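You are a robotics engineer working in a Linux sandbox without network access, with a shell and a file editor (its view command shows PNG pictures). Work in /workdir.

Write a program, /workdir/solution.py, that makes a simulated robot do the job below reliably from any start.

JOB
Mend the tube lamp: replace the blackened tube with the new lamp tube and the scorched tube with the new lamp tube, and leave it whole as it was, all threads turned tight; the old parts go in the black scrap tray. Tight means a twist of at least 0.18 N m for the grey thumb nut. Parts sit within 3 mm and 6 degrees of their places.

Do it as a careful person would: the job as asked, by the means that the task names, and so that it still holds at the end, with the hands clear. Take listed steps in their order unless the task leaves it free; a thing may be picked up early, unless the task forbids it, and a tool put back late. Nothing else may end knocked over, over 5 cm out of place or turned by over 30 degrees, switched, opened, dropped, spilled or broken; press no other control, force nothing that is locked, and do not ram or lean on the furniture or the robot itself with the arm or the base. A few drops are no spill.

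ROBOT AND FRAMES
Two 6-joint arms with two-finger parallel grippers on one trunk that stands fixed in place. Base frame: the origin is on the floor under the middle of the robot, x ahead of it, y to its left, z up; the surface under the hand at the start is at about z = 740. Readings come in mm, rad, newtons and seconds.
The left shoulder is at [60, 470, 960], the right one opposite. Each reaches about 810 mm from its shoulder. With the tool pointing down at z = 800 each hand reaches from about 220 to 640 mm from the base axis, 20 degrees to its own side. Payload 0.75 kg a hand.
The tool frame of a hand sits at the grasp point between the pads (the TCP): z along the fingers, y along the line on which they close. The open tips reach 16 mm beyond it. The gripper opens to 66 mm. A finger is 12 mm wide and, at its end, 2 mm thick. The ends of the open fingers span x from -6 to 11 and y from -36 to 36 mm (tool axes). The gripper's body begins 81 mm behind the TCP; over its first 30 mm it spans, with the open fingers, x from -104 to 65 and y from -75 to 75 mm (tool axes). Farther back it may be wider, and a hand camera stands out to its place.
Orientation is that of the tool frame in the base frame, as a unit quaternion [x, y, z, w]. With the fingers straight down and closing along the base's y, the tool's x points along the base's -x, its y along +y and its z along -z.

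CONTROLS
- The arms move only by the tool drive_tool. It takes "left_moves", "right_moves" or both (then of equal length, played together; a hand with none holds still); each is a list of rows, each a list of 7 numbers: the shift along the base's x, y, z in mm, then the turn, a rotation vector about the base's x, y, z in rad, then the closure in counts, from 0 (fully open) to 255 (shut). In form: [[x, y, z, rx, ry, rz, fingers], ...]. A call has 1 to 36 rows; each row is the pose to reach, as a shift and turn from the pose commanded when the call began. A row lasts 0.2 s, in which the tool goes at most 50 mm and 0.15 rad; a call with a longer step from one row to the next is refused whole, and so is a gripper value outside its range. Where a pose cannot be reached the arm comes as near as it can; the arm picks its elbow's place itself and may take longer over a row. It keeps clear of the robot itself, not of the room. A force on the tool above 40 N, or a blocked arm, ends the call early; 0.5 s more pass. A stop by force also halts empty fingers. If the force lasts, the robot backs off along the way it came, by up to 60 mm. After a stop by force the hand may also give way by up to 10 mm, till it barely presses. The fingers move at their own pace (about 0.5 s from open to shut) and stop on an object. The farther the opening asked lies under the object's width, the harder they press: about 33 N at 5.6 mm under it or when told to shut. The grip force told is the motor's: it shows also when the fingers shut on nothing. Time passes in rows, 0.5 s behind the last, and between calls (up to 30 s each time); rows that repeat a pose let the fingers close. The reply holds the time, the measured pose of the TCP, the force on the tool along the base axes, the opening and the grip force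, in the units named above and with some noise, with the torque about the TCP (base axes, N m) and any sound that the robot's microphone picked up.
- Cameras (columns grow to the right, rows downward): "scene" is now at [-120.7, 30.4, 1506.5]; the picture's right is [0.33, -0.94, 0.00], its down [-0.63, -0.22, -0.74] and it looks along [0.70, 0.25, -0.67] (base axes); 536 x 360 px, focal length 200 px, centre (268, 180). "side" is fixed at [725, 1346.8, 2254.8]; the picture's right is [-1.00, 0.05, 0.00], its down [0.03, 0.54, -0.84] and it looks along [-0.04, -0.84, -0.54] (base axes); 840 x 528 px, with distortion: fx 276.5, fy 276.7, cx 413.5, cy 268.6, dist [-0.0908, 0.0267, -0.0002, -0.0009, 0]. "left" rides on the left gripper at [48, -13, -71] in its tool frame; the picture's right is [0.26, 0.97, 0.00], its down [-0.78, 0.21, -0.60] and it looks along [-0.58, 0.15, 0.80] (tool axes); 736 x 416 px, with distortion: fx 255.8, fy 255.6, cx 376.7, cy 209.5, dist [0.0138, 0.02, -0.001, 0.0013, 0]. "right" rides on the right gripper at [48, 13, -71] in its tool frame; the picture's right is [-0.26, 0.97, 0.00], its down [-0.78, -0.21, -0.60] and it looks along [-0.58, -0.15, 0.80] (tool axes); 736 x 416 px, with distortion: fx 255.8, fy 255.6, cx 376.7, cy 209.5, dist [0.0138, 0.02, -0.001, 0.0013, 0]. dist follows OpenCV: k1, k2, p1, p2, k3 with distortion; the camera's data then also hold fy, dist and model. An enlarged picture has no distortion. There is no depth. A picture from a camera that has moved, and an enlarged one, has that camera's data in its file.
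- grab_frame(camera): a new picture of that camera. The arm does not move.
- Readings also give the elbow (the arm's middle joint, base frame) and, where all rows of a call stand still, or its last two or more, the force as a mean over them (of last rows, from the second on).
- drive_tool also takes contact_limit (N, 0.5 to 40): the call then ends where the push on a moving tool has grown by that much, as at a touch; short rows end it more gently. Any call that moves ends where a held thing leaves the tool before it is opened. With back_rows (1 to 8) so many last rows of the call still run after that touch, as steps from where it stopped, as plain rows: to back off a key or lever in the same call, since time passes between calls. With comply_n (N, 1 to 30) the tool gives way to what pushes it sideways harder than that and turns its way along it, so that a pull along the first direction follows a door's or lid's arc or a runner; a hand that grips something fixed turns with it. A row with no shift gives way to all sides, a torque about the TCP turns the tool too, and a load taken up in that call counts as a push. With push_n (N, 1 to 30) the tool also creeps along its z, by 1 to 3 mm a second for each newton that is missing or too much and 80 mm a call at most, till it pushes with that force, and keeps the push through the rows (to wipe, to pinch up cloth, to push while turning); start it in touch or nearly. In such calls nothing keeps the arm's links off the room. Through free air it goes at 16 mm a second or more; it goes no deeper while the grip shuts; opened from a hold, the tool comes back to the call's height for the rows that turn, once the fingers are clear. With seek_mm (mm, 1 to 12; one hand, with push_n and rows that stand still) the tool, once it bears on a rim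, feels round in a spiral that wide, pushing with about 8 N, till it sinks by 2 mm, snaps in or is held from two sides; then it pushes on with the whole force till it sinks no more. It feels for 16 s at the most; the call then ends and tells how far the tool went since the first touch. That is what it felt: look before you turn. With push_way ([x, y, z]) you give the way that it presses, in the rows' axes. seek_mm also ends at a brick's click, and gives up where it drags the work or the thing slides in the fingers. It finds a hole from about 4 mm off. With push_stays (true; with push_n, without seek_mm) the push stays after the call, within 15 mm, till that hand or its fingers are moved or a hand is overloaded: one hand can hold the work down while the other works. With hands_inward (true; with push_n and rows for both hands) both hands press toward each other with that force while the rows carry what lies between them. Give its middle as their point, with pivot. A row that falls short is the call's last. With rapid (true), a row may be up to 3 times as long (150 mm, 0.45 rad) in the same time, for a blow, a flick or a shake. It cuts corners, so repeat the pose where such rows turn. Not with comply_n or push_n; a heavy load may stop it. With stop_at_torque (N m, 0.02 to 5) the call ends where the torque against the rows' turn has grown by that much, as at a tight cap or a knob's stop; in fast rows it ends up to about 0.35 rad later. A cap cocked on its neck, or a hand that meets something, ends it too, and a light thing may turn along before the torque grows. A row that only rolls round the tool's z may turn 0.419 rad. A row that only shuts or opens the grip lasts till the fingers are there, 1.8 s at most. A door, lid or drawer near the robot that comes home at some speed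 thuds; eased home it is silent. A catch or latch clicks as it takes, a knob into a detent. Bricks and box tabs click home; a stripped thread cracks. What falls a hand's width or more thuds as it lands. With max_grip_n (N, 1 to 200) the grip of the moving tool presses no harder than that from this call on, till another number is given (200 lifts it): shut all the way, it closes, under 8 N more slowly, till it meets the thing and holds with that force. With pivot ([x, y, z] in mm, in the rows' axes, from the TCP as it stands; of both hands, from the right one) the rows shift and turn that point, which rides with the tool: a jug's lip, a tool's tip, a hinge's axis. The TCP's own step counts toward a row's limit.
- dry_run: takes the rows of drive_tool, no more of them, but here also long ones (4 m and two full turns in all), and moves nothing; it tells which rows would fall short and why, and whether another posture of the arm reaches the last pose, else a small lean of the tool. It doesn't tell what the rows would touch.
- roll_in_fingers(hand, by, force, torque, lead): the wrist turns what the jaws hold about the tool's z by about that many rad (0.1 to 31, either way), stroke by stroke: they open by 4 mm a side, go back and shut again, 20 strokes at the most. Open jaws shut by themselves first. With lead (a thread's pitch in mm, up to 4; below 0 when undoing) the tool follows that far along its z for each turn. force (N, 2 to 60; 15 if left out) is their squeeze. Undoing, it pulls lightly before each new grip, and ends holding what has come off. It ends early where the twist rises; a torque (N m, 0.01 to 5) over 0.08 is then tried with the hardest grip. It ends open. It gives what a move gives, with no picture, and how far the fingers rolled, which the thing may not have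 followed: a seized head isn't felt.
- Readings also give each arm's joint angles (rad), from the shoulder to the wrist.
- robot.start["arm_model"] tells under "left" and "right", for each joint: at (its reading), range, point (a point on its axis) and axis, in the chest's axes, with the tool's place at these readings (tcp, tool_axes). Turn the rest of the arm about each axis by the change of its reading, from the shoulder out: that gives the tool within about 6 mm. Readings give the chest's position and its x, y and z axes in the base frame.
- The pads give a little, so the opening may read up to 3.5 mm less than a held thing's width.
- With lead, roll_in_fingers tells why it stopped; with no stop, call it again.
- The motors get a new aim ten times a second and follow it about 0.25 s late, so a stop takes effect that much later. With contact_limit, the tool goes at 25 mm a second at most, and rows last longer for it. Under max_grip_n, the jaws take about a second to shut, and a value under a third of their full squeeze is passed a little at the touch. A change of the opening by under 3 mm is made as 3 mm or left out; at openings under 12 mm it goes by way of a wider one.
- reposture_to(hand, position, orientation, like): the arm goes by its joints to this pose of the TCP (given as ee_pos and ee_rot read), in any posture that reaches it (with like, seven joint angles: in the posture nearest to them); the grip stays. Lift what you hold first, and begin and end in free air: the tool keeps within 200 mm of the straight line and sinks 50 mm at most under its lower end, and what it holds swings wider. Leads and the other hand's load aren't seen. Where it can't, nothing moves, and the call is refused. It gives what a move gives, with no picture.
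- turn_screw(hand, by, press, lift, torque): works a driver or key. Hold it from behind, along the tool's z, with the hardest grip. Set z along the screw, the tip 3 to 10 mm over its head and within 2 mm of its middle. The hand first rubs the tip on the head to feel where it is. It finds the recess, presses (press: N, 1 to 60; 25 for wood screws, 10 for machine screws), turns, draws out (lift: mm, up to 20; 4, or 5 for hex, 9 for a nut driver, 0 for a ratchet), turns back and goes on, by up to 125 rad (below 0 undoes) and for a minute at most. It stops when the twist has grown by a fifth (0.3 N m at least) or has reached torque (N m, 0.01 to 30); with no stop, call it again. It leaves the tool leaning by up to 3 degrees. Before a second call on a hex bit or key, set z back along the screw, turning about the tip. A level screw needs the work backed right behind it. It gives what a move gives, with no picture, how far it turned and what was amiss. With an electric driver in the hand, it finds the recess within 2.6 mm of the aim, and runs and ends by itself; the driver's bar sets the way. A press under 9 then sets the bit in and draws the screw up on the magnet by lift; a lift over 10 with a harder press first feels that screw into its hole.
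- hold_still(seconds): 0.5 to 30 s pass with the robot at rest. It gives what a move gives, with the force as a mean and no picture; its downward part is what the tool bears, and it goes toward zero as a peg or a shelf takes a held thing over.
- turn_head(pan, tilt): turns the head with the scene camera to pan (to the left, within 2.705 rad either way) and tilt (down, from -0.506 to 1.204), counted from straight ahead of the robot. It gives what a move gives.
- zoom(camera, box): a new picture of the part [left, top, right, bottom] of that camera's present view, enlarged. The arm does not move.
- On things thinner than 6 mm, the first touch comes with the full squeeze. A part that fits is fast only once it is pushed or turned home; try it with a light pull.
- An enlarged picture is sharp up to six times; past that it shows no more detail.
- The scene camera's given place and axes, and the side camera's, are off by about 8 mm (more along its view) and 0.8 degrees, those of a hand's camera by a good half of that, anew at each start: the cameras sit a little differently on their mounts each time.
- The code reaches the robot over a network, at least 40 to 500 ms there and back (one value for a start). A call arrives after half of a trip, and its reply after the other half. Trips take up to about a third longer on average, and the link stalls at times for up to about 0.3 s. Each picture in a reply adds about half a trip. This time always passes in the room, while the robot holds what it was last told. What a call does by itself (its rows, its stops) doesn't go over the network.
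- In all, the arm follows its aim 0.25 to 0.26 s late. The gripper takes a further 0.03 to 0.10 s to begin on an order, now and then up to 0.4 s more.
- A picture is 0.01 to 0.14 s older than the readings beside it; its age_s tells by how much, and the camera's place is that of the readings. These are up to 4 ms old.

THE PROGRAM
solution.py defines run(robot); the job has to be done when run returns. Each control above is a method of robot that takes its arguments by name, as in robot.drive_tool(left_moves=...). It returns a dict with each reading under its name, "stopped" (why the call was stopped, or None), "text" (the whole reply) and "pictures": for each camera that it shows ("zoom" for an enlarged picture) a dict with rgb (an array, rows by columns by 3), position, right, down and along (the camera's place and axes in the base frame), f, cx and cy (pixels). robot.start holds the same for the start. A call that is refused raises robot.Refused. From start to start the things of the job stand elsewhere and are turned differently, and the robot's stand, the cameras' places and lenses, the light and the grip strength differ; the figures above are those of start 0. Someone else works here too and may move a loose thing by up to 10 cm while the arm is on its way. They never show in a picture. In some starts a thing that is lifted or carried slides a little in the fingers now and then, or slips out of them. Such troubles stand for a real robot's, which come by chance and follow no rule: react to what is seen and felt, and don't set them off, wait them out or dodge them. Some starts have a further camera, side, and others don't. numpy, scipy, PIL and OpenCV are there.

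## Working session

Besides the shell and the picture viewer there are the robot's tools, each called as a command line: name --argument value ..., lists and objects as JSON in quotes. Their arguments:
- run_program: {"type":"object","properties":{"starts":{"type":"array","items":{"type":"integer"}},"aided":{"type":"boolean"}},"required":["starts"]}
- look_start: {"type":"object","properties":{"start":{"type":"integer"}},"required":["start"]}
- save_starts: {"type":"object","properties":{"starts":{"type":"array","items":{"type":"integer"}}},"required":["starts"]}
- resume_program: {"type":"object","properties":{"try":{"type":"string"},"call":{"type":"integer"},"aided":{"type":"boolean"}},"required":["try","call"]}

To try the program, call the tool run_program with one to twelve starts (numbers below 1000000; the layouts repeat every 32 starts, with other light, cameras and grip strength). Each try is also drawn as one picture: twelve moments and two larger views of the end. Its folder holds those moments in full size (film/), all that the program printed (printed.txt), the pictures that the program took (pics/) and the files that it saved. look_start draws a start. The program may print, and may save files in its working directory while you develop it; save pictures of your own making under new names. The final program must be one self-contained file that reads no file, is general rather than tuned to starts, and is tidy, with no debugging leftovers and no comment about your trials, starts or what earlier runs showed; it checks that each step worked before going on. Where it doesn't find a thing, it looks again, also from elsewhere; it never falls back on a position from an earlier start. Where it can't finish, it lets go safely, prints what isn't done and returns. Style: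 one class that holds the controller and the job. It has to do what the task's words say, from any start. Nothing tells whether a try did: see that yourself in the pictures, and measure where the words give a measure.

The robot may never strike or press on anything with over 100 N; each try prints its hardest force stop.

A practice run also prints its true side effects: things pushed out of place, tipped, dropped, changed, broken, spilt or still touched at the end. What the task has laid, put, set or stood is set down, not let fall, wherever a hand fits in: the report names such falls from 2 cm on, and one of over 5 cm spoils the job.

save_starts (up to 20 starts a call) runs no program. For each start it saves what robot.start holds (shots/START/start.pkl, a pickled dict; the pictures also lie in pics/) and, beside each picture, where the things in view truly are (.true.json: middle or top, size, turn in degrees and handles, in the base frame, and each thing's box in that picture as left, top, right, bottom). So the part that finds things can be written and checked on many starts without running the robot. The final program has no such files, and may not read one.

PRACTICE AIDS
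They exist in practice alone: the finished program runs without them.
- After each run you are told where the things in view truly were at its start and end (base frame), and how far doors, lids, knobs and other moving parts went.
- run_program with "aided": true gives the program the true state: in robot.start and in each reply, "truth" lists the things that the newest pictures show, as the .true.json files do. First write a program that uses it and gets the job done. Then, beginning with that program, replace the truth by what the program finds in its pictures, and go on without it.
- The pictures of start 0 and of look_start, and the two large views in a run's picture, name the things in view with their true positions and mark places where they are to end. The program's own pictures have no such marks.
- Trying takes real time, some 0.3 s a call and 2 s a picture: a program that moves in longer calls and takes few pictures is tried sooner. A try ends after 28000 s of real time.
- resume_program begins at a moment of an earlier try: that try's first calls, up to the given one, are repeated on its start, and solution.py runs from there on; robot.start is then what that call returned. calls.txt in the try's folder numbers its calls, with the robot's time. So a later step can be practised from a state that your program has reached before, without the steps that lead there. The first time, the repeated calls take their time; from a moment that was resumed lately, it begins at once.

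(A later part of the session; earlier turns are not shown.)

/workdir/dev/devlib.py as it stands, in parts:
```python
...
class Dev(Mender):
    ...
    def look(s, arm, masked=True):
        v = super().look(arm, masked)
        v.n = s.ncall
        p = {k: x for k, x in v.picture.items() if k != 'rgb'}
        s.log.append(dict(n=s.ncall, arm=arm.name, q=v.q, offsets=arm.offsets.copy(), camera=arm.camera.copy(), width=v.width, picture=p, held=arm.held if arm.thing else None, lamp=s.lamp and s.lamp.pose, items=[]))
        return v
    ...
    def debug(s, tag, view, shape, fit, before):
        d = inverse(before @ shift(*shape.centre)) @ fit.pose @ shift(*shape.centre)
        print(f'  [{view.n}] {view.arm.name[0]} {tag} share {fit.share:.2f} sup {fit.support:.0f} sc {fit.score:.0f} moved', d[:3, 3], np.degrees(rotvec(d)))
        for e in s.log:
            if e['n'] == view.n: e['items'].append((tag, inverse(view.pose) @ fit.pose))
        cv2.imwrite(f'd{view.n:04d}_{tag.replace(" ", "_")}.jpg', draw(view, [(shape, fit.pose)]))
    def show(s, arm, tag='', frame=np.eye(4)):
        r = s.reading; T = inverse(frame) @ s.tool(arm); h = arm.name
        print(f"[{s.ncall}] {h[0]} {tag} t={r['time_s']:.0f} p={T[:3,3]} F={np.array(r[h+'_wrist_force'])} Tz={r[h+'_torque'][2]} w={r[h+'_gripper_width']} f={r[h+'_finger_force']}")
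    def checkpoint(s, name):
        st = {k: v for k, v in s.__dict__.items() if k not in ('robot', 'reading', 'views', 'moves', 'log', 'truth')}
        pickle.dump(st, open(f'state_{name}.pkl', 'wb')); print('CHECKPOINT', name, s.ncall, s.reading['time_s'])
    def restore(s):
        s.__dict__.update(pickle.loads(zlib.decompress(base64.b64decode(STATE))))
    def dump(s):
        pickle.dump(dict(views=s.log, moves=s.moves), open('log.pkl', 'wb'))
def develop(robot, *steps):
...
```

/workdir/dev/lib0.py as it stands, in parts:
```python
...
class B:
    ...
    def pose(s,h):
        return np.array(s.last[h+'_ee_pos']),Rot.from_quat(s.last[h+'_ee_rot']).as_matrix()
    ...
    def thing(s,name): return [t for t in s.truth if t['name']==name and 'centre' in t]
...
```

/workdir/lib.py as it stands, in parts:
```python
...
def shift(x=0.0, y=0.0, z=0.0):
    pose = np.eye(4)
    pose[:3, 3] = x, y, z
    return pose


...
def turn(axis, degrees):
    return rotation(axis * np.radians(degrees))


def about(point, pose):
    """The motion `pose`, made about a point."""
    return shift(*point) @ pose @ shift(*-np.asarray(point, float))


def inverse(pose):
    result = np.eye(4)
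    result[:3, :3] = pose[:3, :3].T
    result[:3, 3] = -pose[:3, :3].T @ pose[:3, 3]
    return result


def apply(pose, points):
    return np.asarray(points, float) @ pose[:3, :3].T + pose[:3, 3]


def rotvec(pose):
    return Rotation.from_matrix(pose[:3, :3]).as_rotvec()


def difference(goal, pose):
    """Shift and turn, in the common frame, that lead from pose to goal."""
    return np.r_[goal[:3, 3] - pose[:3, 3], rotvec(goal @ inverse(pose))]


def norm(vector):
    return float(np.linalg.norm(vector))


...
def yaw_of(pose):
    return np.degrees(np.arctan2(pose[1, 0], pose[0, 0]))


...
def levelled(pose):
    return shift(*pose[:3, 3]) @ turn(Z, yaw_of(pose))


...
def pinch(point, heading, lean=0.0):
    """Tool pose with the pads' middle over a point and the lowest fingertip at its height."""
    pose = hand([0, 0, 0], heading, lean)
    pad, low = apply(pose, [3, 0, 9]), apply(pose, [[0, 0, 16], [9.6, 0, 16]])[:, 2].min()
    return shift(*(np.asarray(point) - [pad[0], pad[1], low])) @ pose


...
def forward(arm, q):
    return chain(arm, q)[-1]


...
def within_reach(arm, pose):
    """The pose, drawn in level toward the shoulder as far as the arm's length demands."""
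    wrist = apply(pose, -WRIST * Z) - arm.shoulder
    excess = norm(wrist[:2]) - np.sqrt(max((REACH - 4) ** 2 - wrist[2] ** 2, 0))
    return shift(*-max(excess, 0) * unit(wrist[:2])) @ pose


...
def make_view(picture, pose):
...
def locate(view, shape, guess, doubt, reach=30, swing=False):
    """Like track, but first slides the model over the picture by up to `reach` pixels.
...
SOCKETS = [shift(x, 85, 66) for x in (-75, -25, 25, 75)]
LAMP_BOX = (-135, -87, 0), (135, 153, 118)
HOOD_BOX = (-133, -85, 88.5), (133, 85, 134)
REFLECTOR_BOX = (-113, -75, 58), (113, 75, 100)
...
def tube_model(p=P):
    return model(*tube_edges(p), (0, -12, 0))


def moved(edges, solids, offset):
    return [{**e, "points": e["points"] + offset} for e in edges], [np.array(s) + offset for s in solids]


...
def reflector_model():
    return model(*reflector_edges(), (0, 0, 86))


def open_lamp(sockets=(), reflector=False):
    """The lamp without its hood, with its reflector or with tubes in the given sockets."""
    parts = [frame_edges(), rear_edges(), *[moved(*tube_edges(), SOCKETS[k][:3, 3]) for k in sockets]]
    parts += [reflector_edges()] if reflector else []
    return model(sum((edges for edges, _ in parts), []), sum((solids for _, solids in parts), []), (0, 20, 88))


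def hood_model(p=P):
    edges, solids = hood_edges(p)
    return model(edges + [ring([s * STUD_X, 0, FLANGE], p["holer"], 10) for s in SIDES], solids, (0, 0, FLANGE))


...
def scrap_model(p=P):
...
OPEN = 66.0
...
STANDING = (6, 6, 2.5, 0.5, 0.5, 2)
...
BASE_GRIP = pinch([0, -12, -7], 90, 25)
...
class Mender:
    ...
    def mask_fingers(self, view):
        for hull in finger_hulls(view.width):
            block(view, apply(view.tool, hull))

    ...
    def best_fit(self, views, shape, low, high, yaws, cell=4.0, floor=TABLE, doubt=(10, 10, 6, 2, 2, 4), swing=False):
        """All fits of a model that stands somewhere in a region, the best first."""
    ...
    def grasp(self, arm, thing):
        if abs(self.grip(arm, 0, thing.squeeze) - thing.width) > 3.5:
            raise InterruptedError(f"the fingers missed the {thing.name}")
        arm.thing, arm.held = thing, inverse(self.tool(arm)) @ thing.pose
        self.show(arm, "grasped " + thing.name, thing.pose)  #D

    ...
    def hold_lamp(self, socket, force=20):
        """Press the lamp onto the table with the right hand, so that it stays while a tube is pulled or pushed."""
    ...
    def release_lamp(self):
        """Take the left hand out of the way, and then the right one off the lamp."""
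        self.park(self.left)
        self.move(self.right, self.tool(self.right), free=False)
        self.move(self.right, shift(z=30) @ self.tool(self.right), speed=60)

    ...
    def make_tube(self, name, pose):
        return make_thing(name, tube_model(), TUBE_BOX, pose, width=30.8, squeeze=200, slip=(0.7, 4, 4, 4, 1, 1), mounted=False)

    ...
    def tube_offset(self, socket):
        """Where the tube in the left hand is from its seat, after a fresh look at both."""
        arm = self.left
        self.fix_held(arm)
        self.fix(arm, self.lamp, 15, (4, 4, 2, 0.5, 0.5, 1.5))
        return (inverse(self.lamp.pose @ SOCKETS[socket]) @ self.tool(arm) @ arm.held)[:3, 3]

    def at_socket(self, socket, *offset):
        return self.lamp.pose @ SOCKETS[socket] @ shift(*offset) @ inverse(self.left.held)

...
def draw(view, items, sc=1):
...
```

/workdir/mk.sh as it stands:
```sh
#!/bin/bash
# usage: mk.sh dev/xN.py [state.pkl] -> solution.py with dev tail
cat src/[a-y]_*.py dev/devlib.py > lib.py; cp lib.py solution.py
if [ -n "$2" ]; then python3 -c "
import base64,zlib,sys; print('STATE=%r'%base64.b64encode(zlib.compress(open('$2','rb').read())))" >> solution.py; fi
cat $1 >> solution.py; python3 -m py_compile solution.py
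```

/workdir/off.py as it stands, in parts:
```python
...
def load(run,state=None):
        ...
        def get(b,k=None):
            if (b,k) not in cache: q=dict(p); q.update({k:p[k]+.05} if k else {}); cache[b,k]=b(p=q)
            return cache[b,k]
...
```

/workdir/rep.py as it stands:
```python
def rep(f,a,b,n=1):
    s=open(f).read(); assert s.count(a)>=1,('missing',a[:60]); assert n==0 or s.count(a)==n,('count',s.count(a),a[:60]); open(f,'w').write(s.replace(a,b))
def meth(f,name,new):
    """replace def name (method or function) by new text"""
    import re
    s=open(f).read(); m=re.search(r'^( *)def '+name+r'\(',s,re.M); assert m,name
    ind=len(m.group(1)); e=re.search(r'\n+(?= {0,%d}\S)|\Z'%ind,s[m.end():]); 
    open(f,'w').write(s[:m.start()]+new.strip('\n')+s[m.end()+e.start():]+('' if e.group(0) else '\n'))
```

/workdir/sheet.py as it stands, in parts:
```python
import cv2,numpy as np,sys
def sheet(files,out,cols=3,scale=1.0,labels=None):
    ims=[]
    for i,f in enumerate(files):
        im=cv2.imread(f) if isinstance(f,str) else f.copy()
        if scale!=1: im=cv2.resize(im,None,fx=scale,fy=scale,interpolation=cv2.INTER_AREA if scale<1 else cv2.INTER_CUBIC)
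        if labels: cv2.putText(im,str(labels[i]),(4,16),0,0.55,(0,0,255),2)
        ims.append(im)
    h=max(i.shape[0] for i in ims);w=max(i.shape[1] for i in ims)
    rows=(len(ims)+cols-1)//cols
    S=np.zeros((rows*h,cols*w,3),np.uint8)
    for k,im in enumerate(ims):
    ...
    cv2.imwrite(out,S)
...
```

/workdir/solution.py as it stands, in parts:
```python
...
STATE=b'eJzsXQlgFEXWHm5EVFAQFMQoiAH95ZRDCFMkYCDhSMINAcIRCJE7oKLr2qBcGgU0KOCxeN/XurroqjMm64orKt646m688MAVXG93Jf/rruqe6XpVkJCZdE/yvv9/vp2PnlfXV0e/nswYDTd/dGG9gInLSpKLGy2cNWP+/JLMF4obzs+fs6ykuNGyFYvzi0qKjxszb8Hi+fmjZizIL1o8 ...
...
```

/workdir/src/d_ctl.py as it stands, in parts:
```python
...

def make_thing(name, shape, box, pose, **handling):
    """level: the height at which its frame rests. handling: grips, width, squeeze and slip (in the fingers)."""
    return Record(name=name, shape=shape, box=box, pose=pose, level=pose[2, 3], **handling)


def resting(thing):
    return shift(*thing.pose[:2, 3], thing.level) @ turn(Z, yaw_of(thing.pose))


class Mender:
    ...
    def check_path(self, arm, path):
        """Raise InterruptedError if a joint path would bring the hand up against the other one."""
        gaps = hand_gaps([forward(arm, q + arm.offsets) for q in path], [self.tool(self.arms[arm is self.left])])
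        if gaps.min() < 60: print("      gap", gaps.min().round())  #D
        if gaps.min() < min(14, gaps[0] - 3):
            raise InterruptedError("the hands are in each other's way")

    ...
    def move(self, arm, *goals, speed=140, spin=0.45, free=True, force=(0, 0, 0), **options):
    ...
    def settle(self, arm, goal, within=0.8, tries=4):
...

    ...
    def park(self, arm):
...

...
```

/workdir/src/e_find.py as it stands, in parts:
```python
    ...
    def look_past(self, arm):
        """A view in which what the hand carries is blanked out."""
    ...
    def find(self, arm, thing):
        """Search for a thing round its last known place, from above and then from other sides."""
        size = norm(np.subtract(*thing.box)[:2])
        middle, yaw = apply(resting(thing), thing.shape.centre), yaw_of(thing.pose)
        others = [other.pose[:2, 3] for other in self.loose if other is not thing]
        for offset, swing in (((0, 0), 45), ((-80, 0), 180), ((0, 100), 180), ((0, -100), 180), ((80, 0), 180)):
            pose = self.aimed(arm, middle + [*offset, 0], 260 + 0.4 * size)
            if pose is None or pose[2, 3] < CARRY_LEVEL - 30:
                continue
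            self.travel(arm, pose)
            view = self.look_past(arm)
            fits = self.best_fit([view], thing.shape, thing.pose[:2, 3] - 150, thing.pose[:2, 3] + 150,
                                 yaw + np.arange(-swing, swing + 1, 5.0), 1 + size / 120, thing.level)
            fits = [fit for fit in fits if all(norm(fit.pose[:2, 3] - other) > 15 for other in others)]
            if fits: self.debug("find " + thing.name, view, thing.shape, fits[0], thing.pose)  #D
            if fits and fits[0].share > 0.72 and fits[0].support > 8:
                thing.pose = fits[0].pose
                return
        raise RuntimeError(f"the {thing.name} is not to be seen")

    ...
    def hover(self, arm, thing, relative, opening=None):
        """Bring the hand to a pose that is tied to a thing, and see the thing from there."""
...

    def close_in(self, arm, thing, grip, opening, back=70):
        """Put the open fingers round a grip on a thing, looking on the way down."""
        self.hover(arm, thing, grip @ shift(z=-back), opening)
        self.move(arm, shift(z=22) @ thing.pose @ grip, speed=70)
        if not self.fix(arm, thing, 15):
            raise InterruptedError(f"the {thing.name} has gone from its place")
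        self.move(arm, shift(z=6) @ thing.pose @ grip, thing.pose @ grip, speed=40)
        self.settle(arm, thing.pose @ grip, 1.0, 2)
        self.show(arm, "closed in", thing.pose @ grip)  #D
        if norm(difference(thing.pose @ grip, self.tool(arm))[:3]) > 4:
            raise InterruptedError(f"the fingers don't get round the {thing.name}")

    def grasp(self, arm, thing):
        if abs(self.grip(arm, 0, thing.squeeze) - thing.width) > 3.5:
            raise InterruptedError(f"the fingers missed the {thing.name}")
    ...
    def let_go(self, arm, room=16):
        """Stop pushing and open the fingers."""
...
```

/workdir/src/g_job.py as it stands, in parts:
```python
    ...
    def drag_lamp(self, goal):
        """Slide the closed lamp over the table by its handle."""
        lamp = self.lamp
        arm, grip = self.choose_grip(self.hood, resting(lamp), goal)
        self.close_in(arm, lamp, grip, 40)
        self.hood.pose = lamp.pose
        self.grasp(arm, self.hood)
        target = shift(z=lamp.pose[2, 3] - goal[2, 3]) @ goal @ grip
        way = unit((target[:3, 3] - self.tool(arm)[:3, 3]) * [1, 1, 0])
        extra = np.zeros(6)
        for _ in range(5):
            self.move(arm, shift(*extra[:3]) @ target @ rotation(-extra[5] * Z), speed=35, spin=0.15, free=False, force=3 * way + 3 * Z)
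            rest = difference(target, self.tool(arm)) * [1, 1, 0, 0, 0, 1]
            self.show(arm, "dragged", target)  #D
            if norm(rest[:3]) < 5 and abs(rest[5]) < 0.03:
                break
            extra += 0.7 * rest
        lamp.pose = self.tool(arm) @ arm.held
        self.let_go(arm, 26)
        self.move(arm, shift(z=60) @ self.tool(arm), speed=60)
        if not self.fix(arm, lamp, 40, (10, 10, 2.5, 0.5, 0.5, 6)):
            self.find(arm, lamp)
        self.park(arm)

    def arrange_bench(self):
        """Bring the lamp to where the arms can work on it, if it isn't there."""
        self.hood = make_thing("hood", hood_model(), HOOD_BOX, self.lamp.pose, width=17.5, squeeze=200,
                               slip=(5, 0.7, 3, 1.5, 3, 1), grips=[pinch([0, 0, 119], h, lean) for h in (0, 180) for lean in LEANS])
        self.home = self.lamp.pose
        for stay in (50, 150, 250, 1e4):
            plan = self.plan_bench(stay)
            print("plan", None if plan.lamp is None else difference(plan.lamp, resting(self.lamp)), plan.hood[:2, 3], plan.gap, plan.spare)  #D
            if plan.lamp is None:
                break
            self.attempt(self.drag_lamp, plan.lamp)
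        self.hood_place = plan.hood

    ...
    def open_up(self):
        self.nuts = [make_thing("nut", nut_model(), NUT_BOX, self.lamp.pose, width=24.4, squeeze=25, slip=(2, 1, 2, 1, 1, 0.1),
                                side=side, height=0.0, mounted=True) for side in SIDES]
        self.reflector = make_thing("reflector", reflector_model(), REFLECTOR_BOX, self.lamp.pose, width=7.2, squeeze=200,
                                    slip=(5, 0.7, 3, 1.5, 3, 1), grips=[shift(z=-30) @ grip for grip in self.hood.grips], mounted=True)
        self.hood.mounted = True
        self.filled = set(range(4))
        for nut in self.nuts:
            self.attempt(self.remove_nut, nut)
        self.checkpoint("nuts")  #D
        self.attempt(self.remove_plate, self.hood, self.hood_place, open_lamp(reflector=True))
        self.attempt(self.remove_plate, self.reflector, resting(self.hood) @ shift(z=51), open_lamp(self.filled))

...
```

View /workdir/v/a.png

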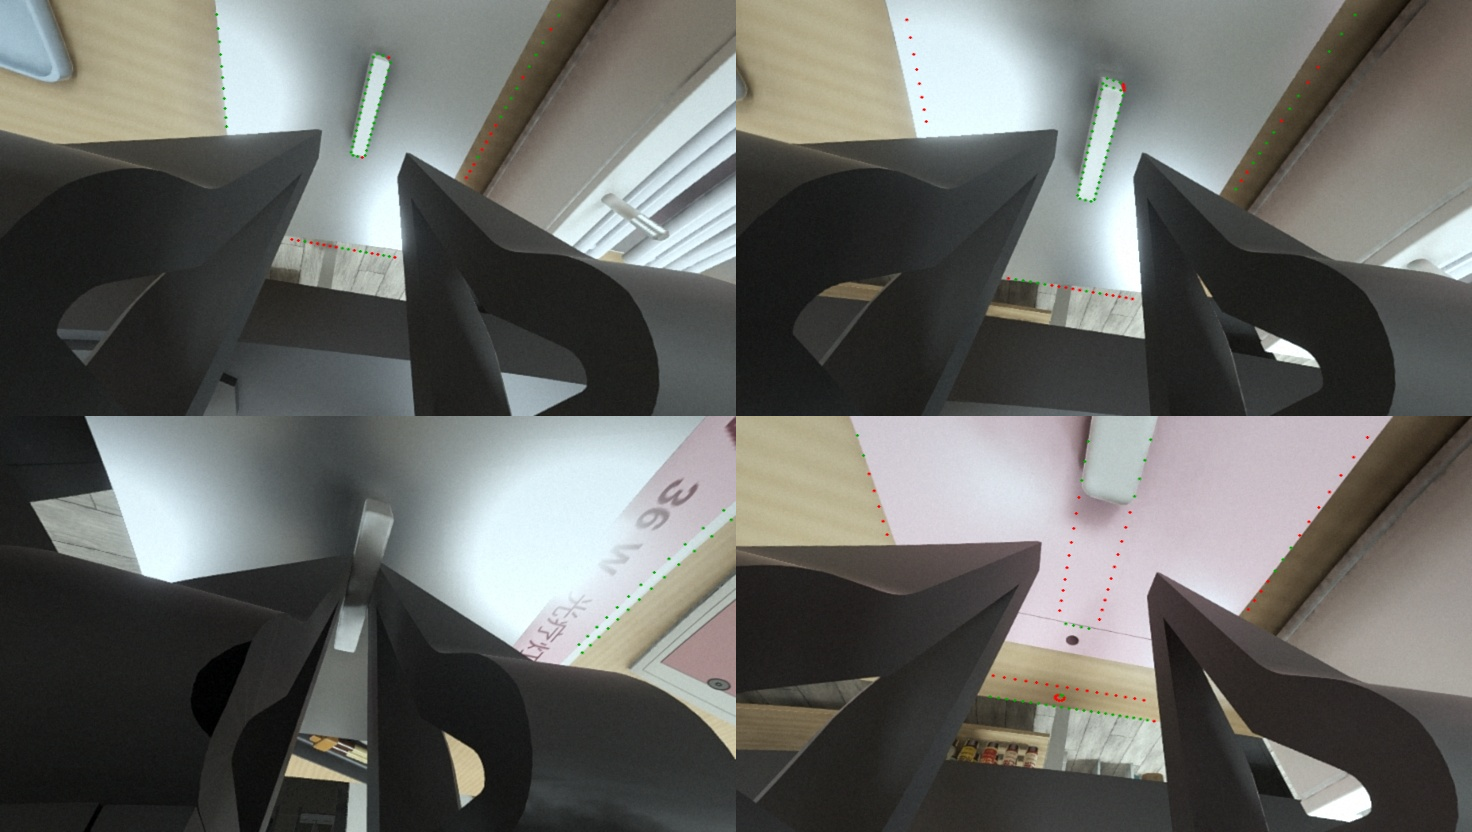

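```bash
cd /workdir && ls runs/029_start6/pics | head -5; cat off.py; cat > off2.py <<'E'
from lib import *
import pickle, glob, os, time
ARMS={n:Record(name=n,sign=g,shoulder=np.array([60.,-470*g,960])) for n,g in (('left',-1),('right',1))}
def views(run):
    """n -> view (with .entry)"""
    L=pickle.load(open(f'runs/{run}/log.pkl','rb'))['views']; fs=sorted(glob.glob(f'runs/{run}/pics/*.png')+glob.glob(f'runs/{run}/pics/*.jpg'))
    import json
    pos={}
    for f in fs:
        j=os.path.splitext(f)[0]+'.json'
        if os.path.exists(j): pos.setdefault(tuple(np.round(json.load(open(j))['position'],1)),[]).append(f)
    out={}
    for e in L:
        c=pos.get(tuple(np.round(e['picture']['position'],1)))
        if c: e['file']=c.pop(0) if len(c)>1 else c[0]; out[e['n']]=e
    return out
def view(e,masked=True):
    p=dict(e['picture'],rgb=cv2.imread(e['file'])[...,::-1].copy()); arm=ARMS[e['arm']]
    tool=forward(arm,e['q']+e['offsets']); v=make_view(p,tool@e['camera']); v.tool,v.width,v.picture,v.arm,v.n=tool,e['width'],p,arm,e['n']
    if masked: Mender.mask_fingers(None,v)
    return v
def sheet(ims,cols=2,name='v/a.png'):
    ims=list(ims)+[0*ims[0]]*(-len(ims)%cols); cv2.imwrite(name,np.vstack([np.hstack(ims[i:i+cols]) for i in range(0,len(ims),cols)]))
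E
cat > t16.py <<'E'
from off2 import *
V=views('029_start6'); print(len(V))
for n,shape,box in ((444,hood_model(),HOOD_BOX),(442,hood_model(),HOOD_BOX),(416,reflector_model(),REFLECTOR_BOX),(418,reflector_model(),REFLECTOR_BOX),(439,open_lamp(reflector=True),LAMP_BOX)):
    v=view(V[n]); pose=levelled(v.pose@V[n]['items'][0][1]); t=time.time(); size=norm(np.subtract(*box)[:2])
    fits=Mender.best_fit(None,[v],shape,pose[:2,3]-120,pose[:2,3]+120,yaw_of(pose)+np.arange(-30,31,5.),1+size/120,pose[2,3])
    print(n,round(time.time()-t,1),[(round(f.share,2),round(f.score),(inverse(pose)@f.pose)[:3,3].round()) for f in fits[:3]])
E
./py t16.py
```

```text
236_left.json
236_left.png
237_right.json
237_right.png
241_left.json
from lib import *
from sheet import sheet
import glob,json
def load(run,state=None):
    V=pickle.load(open(f'runs/{run}/log.pkl','rb'))['views']
    S=pickle.load(open(f'runs/{run}/state_{state}.pkl','rb')) if state else None
    out=[]
    for d in V:
        a=Record(name=d['arm'],sign=-1 if d['arm']=='left' else 1); a.shoulder=np.array([60,-470.*a.sign,960]); a.offsets=d['offsets']; a.camera=d['camera']
        if S: a=S[d['arm']]
        tool=forward(a,d['q']+a.offsets); v=make_view(d['picture'],tool@a.camera); v.tool=tool; v.arm=a; v.picture=d['picture']; v.n=d['n']; v.tag=d['tag']; v.width=d['width']; v.box=d['box']; v.q=d['q']; v.lamp=d['lamp']
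        v.items={k:v.pose@T for k,T in d['items']}
        for h in finger_hulls(d['width']): block(v,apply(tool,h))
        out.append(v)
    return out,S
def upright(M): return np.ascontiguousarray(M.swapaxes(0,1)[::-1,::-1])
def plan(view,frame,z,lo,hi,px=3,grid=10,axes=(0,1,2)):
    """view laid on plane axes[2]=z of frame, with grid labels"""
    a,b=np.meshgrid(np.arange(lo[0],hi[0],1/px),np.arange(hi[1],lo[1],-1/px)); Pn=np.zeros(a.shape+(3,)); Pn[...,axes[0]]=a;Pn[...,axes[1]]=b;Pn[...,axes[2]]=z
    im=cv2.remap(view.picture['rgb'][...,::-1].copy(),pixels(view,apply(frame,Pn)).astype(np.float32),None,cv2.INTER_CUBIC)
    for x in range(int(np.ceil(lo[0]/grid))*grid,int(hi[0]),grid):
        for y in range(int(np.ceil(lo[1]/grid))*grid,int(hi[1]),grid):
            p=(int(round((x-lo[0])*px)),int(round((hi[1]-y)*px))); big=x%(5*grid)==0 and y%(5*grid)==0
            cv2.circle(im,p,2 if big else 0,(255,0,0) if big else (0,0,255),-1)
            if big: cv2.putText(im,f'{x},{y}',(p[0]+3,p[1]-3),0,.38,(255,0,0),1)
    return im
def bundle(Vs,Ts,builds,p,free,radii=(7,5,4,3,3),prior=3,doubt=(5,5,5,2,2,2)):
    p=dict(p); p0=dict(p); Ts=list(Ts)
    for r in radii:
        cache={}
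        def get(b,k=None):
            if (b,k) not in cache: q=dict(p); q.update({k:p[k]+.05} if k else {}); cache[b,k]=b(p=q)
            return cache[b,k]
        Hs=np.eye(len(free))/prior**2; gs=np.array([(p0[k]-p[k])/prior**2 for k in free]); tot=cnt=0
        for j,v in enumerate(Vs):
            rr=int(round(r*max(1,(v.focal[0]/256)**.5))); M=get(builds[j])
            f=track([v],M,Ts[j],doubt,(rr,rr)); Ts[j]=f.pose
            if not f.used: continue
            s=f.used[0][1]; eye=apply(inverse(f.pose),v.pose[:3,3]); base=seen_from(M,eye)[0][s.index]
            Jt=np.array([((seen_from(get(builds[j],k),eye)[0][s.index]-base)/.05*s.rows[:,:3]).sum(1) if len(get(builds[j],k).points)==len(M.points) else 0*s.weight for k in free]).T
            k=s.match.argmax(1); e=s.miss[np.arange(len(k)),k]; w=s.match.max(1)/(1+(e/(rr*.4))**2)*s.weight; Jp=s.rows
            A=Jp.T@(Jp*w[:,None])+np.diag(1/np.r_[doubt[:3],np.radians(doubt[3:])]**2); B=Jp.T@(Jt*w[:,None])
            Hs+=Jt.T@(Jt*w[:,None])-B.T@np.linalg.solve(A,B); gs+=Jt.T@(w*e)-B.T@np.linalg.solve(A,Jp.T@(w*e)); tot+=(w*e*e).sum(); cnt+=w.sum()
        for k,d in zip(free,np.linalg.solve(Hs,gs)): p[k]+=d
    sd=np.sqrt(np.diag(np.linalg.inv(Hs)))
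    print(f'rms {np.sqrt(tot/cnt):.2f} n {cnt:.0f}',' '.join(f'{k}={p[k]:.1f}({s:.1f})' for k,s in zip(free,sd)))
    return p,Ts
def setp(p,keys):
    import re
    s=open('src/c_models.py').read(); i=s.index('P = dict('); j=s.index(')',i)
    body=s[i:j]
    for k in keys: body=re.sub(r'\b'+k+r'=[-\d.]+',f'{k}={round(float(p[k]),1)}',body)
    open('src/c_models.py','w').write(s[:i]+body+s[j:])
RUN={int(d.split('start')[1])%32:d[5:] for d in sorted(glob.glob('runs/02[567]_*'))}
68
444 0.8 [(np.float64(0.54), 12, array([-1., 23.,  1.])), (np.float64(0.5), 12, array([-7.,  6.,  6.])), (np.float64(0.6), 10, array([-24.,  34.,  -6.]))]
442 0.8 [(np.float64(0.62), 21, array([ 8., 65., -9.])), (np.float64(0.41), 2, array([87.,  2.,  0.])), (np.float64(0.38), -8, array([80., 61.,  1.]))]
416 0.8 [(np.float64(0.7), 36, array([61., -3., -6.])), (np.float64(0.64), 32, array([26., 84., -2.])), (np.float64(0.63), 30, array([-11.,  85.,   4.]))]
418 0.8 [(np.float64(0.48), 5, array([ 54., -72.,  -2.])), (np.float64(0.45), 3, array([ 42., -71.,   1.])), (np.float64(0.43), 2, array([70., 72., -8.]))]
439 1.1 [(np.float64(0.35), -16, array([ 86., 118.,   0.])), (np.float64(0.33), -16, array([ 8., 77., -6.])), (np.float64(0.37), -19, array([46., 81., -1.]))]
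```

```bash
cd /workdir && cat > t16.py <<'E'
from off2 import *
V=views('029_start6')
S={'fix hood':hood_model(),'fix reflector':reflector_model(),'fix new tube':tube_model(),'fix scrap tray':scrap_model()}
for n,e in V.items():
  for tag,T in e['items']:
    if tag not in S: continue
    v=view(e); pose=levelled(v.pose@T); t=time.time(); shape=S[tag]
    f0=locate(v,shape,pose,STANDING,25)
    fits=sorted([locate(v,shape,pose@shift(*step*axis),STANDING,25) for axis in (X,Y) for step in (-75,-50,-25,25,50,75)],key=lambda f:-f.score)
    print(n,tag,round(time.time()-t,1),'%.2f %.0f'%(f0.share,f0.score),[('%.2f %.0f'%(f.share,f.score),(inverse(pose)@f.pose)[:3,3].round()) for f in fits[:3]])
E
./py t16.py
```

```text
249 fix scrap tray 1.6 0.79 33 [('0.71 27', array([-0., 25., -1.])), ('0.69 26', array([-0., 50., -1.])), ('0.80 26', array([ 0.,  0., -1.]))]
251 fix scrap tray 1.6 0.86 34 [('0.80 29', array([-2., 60.,  2.])), ('0.80 28', array([ -0., -25.,   0.])), ('0.75 26', array([ 0., 25., -0.]))]
261 fix new tube 1.6 0.92 42 [('0.82 30', array([58., -1.,  1.])), ('0.72 25', array([0., 9., 0.])), ('0.64 19', array([-14.,  -1.,   1.]))]
263 fix new tube 1.6 0.82 31 [('0.90 18', array([58.,  0., -0.])), ('0.60 15', array([ 1., 13., -1.])), ('0.62 8', array([ -3., -23.,   2.]))]
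351 fix scrap tray 1.6 0.80 33 [('0.74 26', array([  0., -23.,  -4.])), ('0.81 24', array([ 0.,  0., -4.])), ('0.72 24', array([  1., -70.,  -4.]))]
353 fix scrap tray 1.7 0.84 31 [('0.81 28', array([-0., 27., -0.])), ('0.76 27', array([ -0., -23.,  -0.])), ('0.76 26', array([ -0., -66.,   1.]))]
364 fix new tube 1.8 0.94 46 [('0.71 25', array([-0.,  9.,  1.])), ('0.60 15', array([14.,  6.,  1.])), ('0.62 10', array([ -2., -31.,  -3.]))]
366 fix new tube 1.6 0.82 31 [('0.57 11', array([-0., 11.,  1.])), ('0.59 5', array([  8., -23.,   2.])), ('0.67 4', array([  6., -50.,   1.]))]
416 fix reflector 2.0 0.72 32 [('0.72 31', array([64., -3., -7.])), ('0.70 29', array([62., -3., -6.])), ('0.60 26', array([-2., 81.,  1.]))]
418 fix reflector 2.0 0.69 28 [('0.60 24', array([51., -6., -0.])), ('0.59 17', array([25., -2.,  6.])), ('0.76 16', array([-77.,  -6.,  -1.]))]
442 fix hood 2.0 0.99 81 [('0.97 70', array([ 0., -0., -0.])), ('0.66 28', array([-0., 27.,  0.])), ('0.64 28', array([-23.,  -0.,   0.]))]
444 fix hood 2.1 0.43 5 [('1.00 47', array([-56.,  -0.,   2.])), ('0.69 16', array([-78.,  -1.,   3.])), ('0.53 12', array([-0., 24.,  0.]))]
```

```bash
cd /workdir && cat > t17.py <<'E'
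from off2 import *
V=views('029_start6'); ims=[]
for n in (416,418,424,426):
    e=V[n]; v=view(e); pose=v.pose@e['items'][0][1]; shape=reflector_model()
    f=max((locate(v,shape,levelled(pose@shift(z=86))@turn(X,t)@shift(z=-86),(6,6,4,3,2,2),25) for t in (-8,-4,0,4,8)),key=lambda f:f.score)
    print(n,'%.2f %.0f'%(f.share,f.score),apply(f.pose,[0,0,86]),np.degrees(rotvec(inverse(levelled(f.pose))@f.pose)))
    ims.append(draw(v,[(shape,f.pose)]))
sheet(ims)
E
./py t17.py
```

```text
416 0.96 75 [385.  306.8 789.5] [-5.3  0.7  0. ]
418 0.98 72 [384.3 307.1 789.3] [-5.3  0.5  0. ]
424 1.00 41 [385.6 303.8 835.5] [-0.6  0.4  0. ]
426 0.88 32 [386.2  51.9 874.8] [ 0.4  0.3 -0. ]
```

View /workdir/v/a.png

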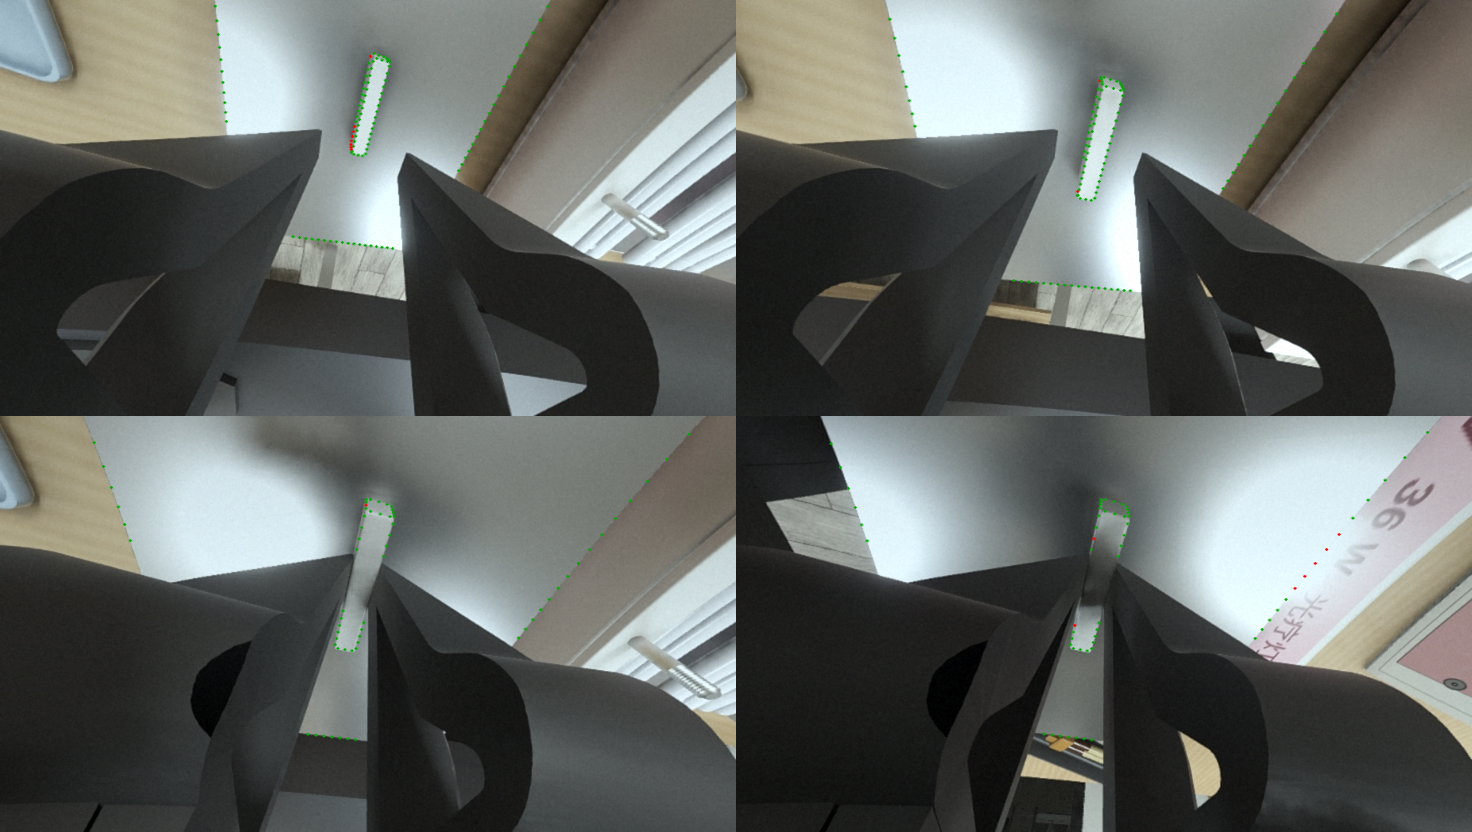

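```bash
cd /workdir
python3 - <<'E'
from rep import *
meth('src/d_ctl.py','make_thing','''
def make_thing(name, shape, box, pose, **handling):
    """level: the height at which its frame rests. handling: grips, width, squeeze, slip (in the fingers) and so on."""
    return Record(**{"name": name, "shape": shape, "box": box, "pose": pose, "level": pose[2, 3],
                     "mounted": False, "tilts": (0,), "doubt": STANDING, **handling})
''')
meth('src/e_find.py','fix','''
    def is_apart(self, thing, pose):
        """Whether a place is not that of the thing's twin."""
        return all(norm(pose[:2, 3] - other.pose[:2, 3]) > 15
                   for other in self.loose if other is not thing and other.name == thing.name)

    def fix(self, arm, thing, reach=25, doubt=None):
        """Correct a thing's place from where the hand is now; tell whether it is seen there.

        Without a doubt given, a poor fit is also tried farther along the thing's edges, in case it was moved."""
        view = self.look_past(arm)
        fit = max((locate(view, thing.shape, resting(thing) @ about(thing.shape.centre, turn(X, tilt)), doubt or thing.doubt, reach)
                   for tilt in thing.tilts), key=lambda fit: fit.score)
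        if fit.share < 0.85 and doubt is None:
            for step in np.concatenate([np.outer((-75, -50, -25, 25, 50, 75), axis) for axis in (X, Y)]):
                rival = locate(view, thing.shape, resting(thing) @ shift(*step), thing.doubt, 25)
                if rival.share > max(fit.share + 0.05, 0.75) and rival.score > fit.score + 3 and self.is_apart(thing, rival.pose):
                    fit = rival
        self.debug("fix " + thing.name, view, thing.shape, fit, thing.pose)  #D
        seen = fit.share > 0.58 and fit.support > 8
        if seen:
            thing.pose = fit.pose
        return seen
''')
rep('src/e_find.py','''        others = [other.pose[:2, 3] for other in self.loose if other is not thing]
''','')
rep('src/e_find.py','''            fits = [fit for fit in fits if all(norm(fit.pose[:2, 3] - other) > 15 for other in others)]
''','''            fits = [fit for fit in fits if self.is_apart(thing, fit.pose)]
''')
meth('src/e_find.py','close_in','''
    def close_in(self, arm, thing, grip, opening, back=70):
        """Put the open fingers round a grip on a thing, looking on the way down."""
        self.hover(arm, thing, grip @ shift(z=-back), opening)
        for heights, speed in (((22,), 70), ((6, 0), 40)):
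            expected = thing.pose @ grip
            self.move(arm, *[shift(z=height) @ expected for height in heights], speed=speed)
            if not self.fix(arm, thing, 15) or norm(difference(thing.pose @ grip, expected)[:3]) > 9:
                raise InterruptedError(f"the {thing.name} has gone from its place")
        self.settle(arm, thing.pose @ grip, 1.0, 2)
        self.show(arm, "closed in", thing.pose @ grip)  #D
        if norm(difference(thing.pose @ grip, self.tool(arm))[:3]) > 4:
            raise InterruptedError(f"the fingers don't get round the {thing.name}")
''')
meth('src/g_job.py','attempt','''
    def stand_back(self):
        """Take the hands off the work; they keep what they carry."""
        for arm in self.arms:
            if not arm.thing or arm.thing.mounted:
                self.let_go(arm)
            self.move(arm, within_reach(arm, shift(z=max(900 - self.tool(arm)[2, 3], 5)) @ self.tool(arm)), speed=50, free=False)
            if arm.thing is None or arm.thing not in (self.hood, self.reflector):
                self.park(arm)

    def attempt(self, step, *arguments):
        """Do a step; after a mishap, stand back and try again."""
        for count in range(5):
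            try:
                if count:
                    self.stand_back()
                return step(*arguments)
            except InterruptedError as mishap:
                print("Trying again:", mishap)
        raise RuntimeError("a step failed five times")
''')
rep('src/g_job.py','''slip=(5, 0.7, 3, 1.5, 3, 1), grips=[shift(z=-30) @ grip for grip in self.hood.grips], mounted=True)''','''slip=(5, 0.7, 3, 1.5, 3, 1), grips=[shift(z=-30) @ grip for grip in self.hood.grips], mounted=True,
                                    tilts=(0, -5, 5), doubt=(6, 6, 3, 2.5, 1, 2))''')
rep('src/g_job.py','''            if arm.thing is None or arm.thing not in (self.hood, self.reflector):
''','''            if not arm.thing or not hasattr(arm.thing, "grips"):
''')
rep('dev/devlib.py','''        s.__dict__.update(pickle.loads(zlib.decompress(base64.b64decode(STATE))))
''','''        n = s.ncall; s.__dict__.update(pickle.loads(zlib.decompress(base64.b64decode(STATE)))); s.ncall += n
        for t in [s.lamp, s.hood, s.reflector, s.stock, s.scrap, *getattr(s, 'nuts', [])]:
            if t: t.__dict__ = {**vars(make_thing('', 0, 0, t.pose)), **vars(t)}
        if s.reflector: s.reflector.tilts, s.reflector.doubt = (0, -5, 5), (6, 6, 3, 2.5, 1, 2)
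''')
rep('src/d_ctl.py','''        if gaps.min() < 60: print("      gap", gaps.min().round())  #D''','''        if gaps.min() < 35: print("      gap", gaps.min().round())  #D''')
E
cat > dev/x8.py <<'E'
def run(robot):
    develop(robot, lambda m: setattr(m,'ncall',414), 'close_up', 'put_lamp_home')
E
./mk.sh dev/x8.py runs/029_start6/state_change_tubes.pkl
```

```text
(no output)
```

resume_program --try "029_start6" --call 412

```text
start 6: the program ran to its end; ended at 897 s after 2 calls; force stops 0; side effects: none; picture: runs/030_start6/film.png
truly, at the start (base frame, mm): tube lamp middle [410.0, 55.0, 799.0], turned -92.0 degrees; lamp hood middle [378.0, 56.0, 851.0], turned -92.0 degrees; lamp tube middle [425.0, 581.0, 762.0], turned -95.0 degrees; lamp tube middle [419.0, 523.0, 762.0], turned -95.0 degrees; grey thumb nut middle [381.0, 178.0, 855.0], turned -92.0 degrees; grey thumb nut middle [374.0, -66.0, 855.0], turned -92.0 degrees; black scrap tray top [454.0, -285.0, 744.0], turned -119.0 degrees; black scrap tray middle [454.0, -285.0, 755.0], turned -119.0 degrees; tube lamp leaflet middle [788.0, 173.0, 873.0], turned -80.0 degrees
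truly, at the end (base frame, mm): tube lamp middle [409.0, 52.0, 799.0], turned -90.0 degrees; lamp reflector middle [377.0, 309.0, 784.0], turned -180.0 degrees; lamp hood middle [374.0, 311.0, 763.0], turned 180.0 degrees; lamp tube middle [396.0, 126.0, 803.0], turned -89.0 degrees; lamp tube middle [398.0, 77.0, 806.0], turned -90.0 degrees; lamp tube middle [393.0, 27.0, 800.0], turned -90.0 degrees; lamp tube middle [397.0, -23.0, 806.0], turned -90.0 degrees; grey thumb nut middle [584.0, 459.0, 747.0], turned -68.0 degrees; grey thumb nut middle [305.0, -211.0, 747.0], turned -118.0 degrees; blackened tube middle [466.0, -264.0, 753.0], turned 61.0 degrees; scorched tube middle [445.0, -304.0, 753.0], turned -119.0 degrees; black scrap tray top [454.0, -285.0, 744.0], turned -119.0 degrees; blue tube tray middle [426.0, 552.0, 752.0], turned -95.0 degrees; black scrap tray middle [454.0, -285.0, 755.0], turned -119.0 degrees
```

```bash
cd /workdir; tail -n 8 runs/030_start6/out.txt | cut -c1-200; tail -n 5 runs/030_start6/printed.txt | cut -c1-200; python3 - <<'E'
import json,glob
f=sorted(glob.glob('shots/6/pics/*.true.json'))[0]; print(json.dumps(json.load(open(f))['things'][:3])[:900])
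import pickle
s=pickle.load(open('shots/6/start.pkl','rb')); print(list(s.keys()))
E
grep -h "push\|heard\|seen at\|entered" runs/028_start[67]/out.txt | sed 's/.*allow.*heard/heard/' | cut -c1-150
```

```text
Traceback (most recent call last):
  File "solution.py", line 1791, in develop
    if 'STATE' in globals(): m.restore()
                             ~~~~~~~~~^^
  File "solution.py", line 1783, in restore
    if t: t.__dict__ = {**vars(make_thing('', 0, 0, t.pose)), **vars(t)}
          ^^^^^^^^^^
AttributeError: readonly attribute
[{"name": "tube lamp", "centre": [410.0, 55.0, 799.0], "size": [264.0, 235.0, 119.0], "yaw": -92.0, "tilt": 0, "foot_top_z": [740.0, 859.0], "box": [134, 98, 370, 239]}, {"name": "lamp hood", "centre": [378.0, 56.0, 851.0], "size": [264.0, 168.0, 46.0], "yaw": -92.0, "tilt": 0, "foot_top_z": [828.0, 874.0], "box": [-53, -34, 410, 193]}, {"name": "lamp tube", "centre": [425.0, 581.0, 762.0], "size": [32.0, 20.0, 153.0], "yaw": -95.0, "tilt": 90, "foot_top_z": [752.0, 772.0], "box": [603, 142, 750, 245]}]
['stopped', 'text', 'time_s', 'left_ee_pos', 'left_ee_rot', 'left_wrist_force', 'left_torque', 'left_gripper_width', 'left_finger_force', 'left_joint angles', 'left_elbow', 'right_ee_pos', 'right_ee_rot', 'right_wrist_force', 'right_torque', 'right_gripper_width', 'right_finger_force', 'right_joint angles', 'right_elbow', 'chest position', 'chest axes', 'head pan, tilt', 'pictures', 'arm_model']
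heard: pop
[289] l entered [ 0.6 -8.6 -0.3] t=630 p=[-74.4  63.5  77.5] F=[-4.5  5.2  1.9] Tz=0.04 w=30.7 f=32.9
[290] l push 6 t=633 p=[  0.4 -26.4  23.8] F=[-11.9   6.    0.9] Tz=-0.11 w=30.7 f=32.6
heard: snap
[291] l push 10 t=634 p=[  0.6 -25.2  24. ] F=[-13.9   4.2   2.6] Tz=-0.01 w=30.7 f=32.8
      seen at [-0.2 -0.4  0.6]
heard: pop
[299] l entered [ 1.2 -7.5  0.6] t=762 p=[-73.8  64.5  76.7] F=[-3.1  6.1  2. ] Tz=-0.01 w=30.7 f=33.2
[300] l push 6 t=767 p=[  0.5 -26.6  21.2] F=[-13.6   7.5   5. ] Tz=-0.14 w=30.7 f=32.6
[301] l push 10 t=768 p=[  0.4 -25.   21.2] F=[-12.2   1.    2.2] Tz=0.06 w=30.7 f=32.8
      seen at [-0.1 -1.3  0.2]
```

View /workdir/runs/030_start6/film.png

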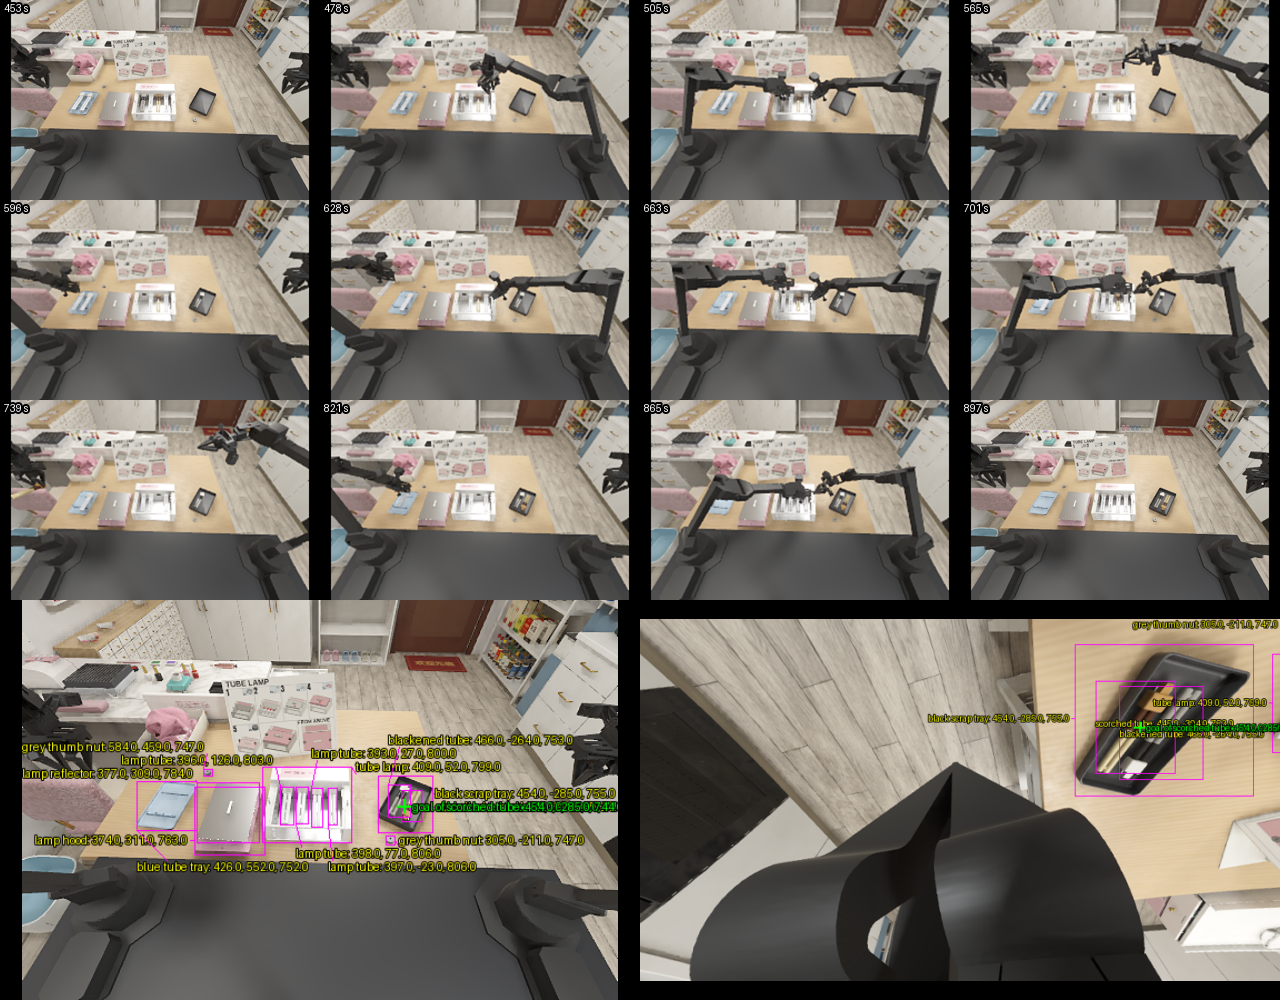

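```bash
cd /workdir && python3 - <<'E'
from rep import *
rep('dev/devlib.py',"if t: t.__dict__ = {**vars(make_thing('', 0, 0, t.pose)), **vars(t)}","if t: vars(t).update({**vars(make_thing('', 0, 0, t.pose)), **vars(t)})")
rep('dev/devlib.py',"    def checkpoint(s, name):","""    def tubes(s, tag):
        s.look(s.left); T = s.truth or []
        L = [t for t in T if t['name'] == 'tube lamp']
        print('   TRUTH', tag, L and (L[0]['centre'], L[0]['yaw']), [(t['centre'], t['yaw'], t['tilt']) for t in T if t['name'] == 'lamp tube'])
    def checkpoint(s, name):""")
E
cat > dev/x9.py <<'E'
def seat(m):
    m.ncall=414; arm,lamp=m.left,m.lamp
    for socket in (2,0):
        tube=m.make_tube('new tube',lamp.pose@SOCKETS[socket]); m.filled.discard(socket); lamp.shape=open_lamp(m.filled)
        m.hold_lamp(socket)
        m.close_in(arm,lamp,SOCKETS[socket]@BASE_GRIP,44); m.tubes('before')
        tube.pose=lamp.pose@SOCKETS[socket]; m.grasp(arm,tube); print(m.tube_offset(socket)); m.tubes('grasped')
        for force in (6,10,14,18,22):
            m.move(arm,m.at_socket(socket,0,0,0),speed=15,free=False,force=force*lamp.pose[:3,1]); print([(k,v) for k,v in m.reading.items() if k[:4] not in ('left','righ','text','pict','trut','ches','head')])
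            T=inverse(lamp.pose@SOCKETS[socket])@m.tool(arm)@arm.held
            m.show(arm,f'push {force} {T[:3,3]} {np.degrees(rotvec(T))}',lamp.pose); m.tubes('')
        print(m.tube_offset(socket))
        m.move(arm,m.tool(arm),free=False,force=4*lamp.pose[:3,1]); m.show(arm,'relaxed',lamp.pose); m.tubes('')
        m.let_go(arm,13); m.show(arm,'let go',lamp.pose); m.tubes('')
        m.filled.add(socket); lamp.shape=open_lamp(m.filled)
        m.move(arm,shift(z=60)@m.tool(arm),speed=50); m.tubes('up')
        m.release_lamp()
    m.park(m.right); m.hover(arm,lamp,pinch([0,30,170],90,15),OPEN); m.tubes('end'); m.park(arm); m.checkpoint('seated')
def run(robot):
    develop(robot, seat, 'close_up', 'put_lamp_home')
E
./mk.sh dev/x9.py runs/029_start6/state_change_tubes.pkl
```

```text
(no output)
```

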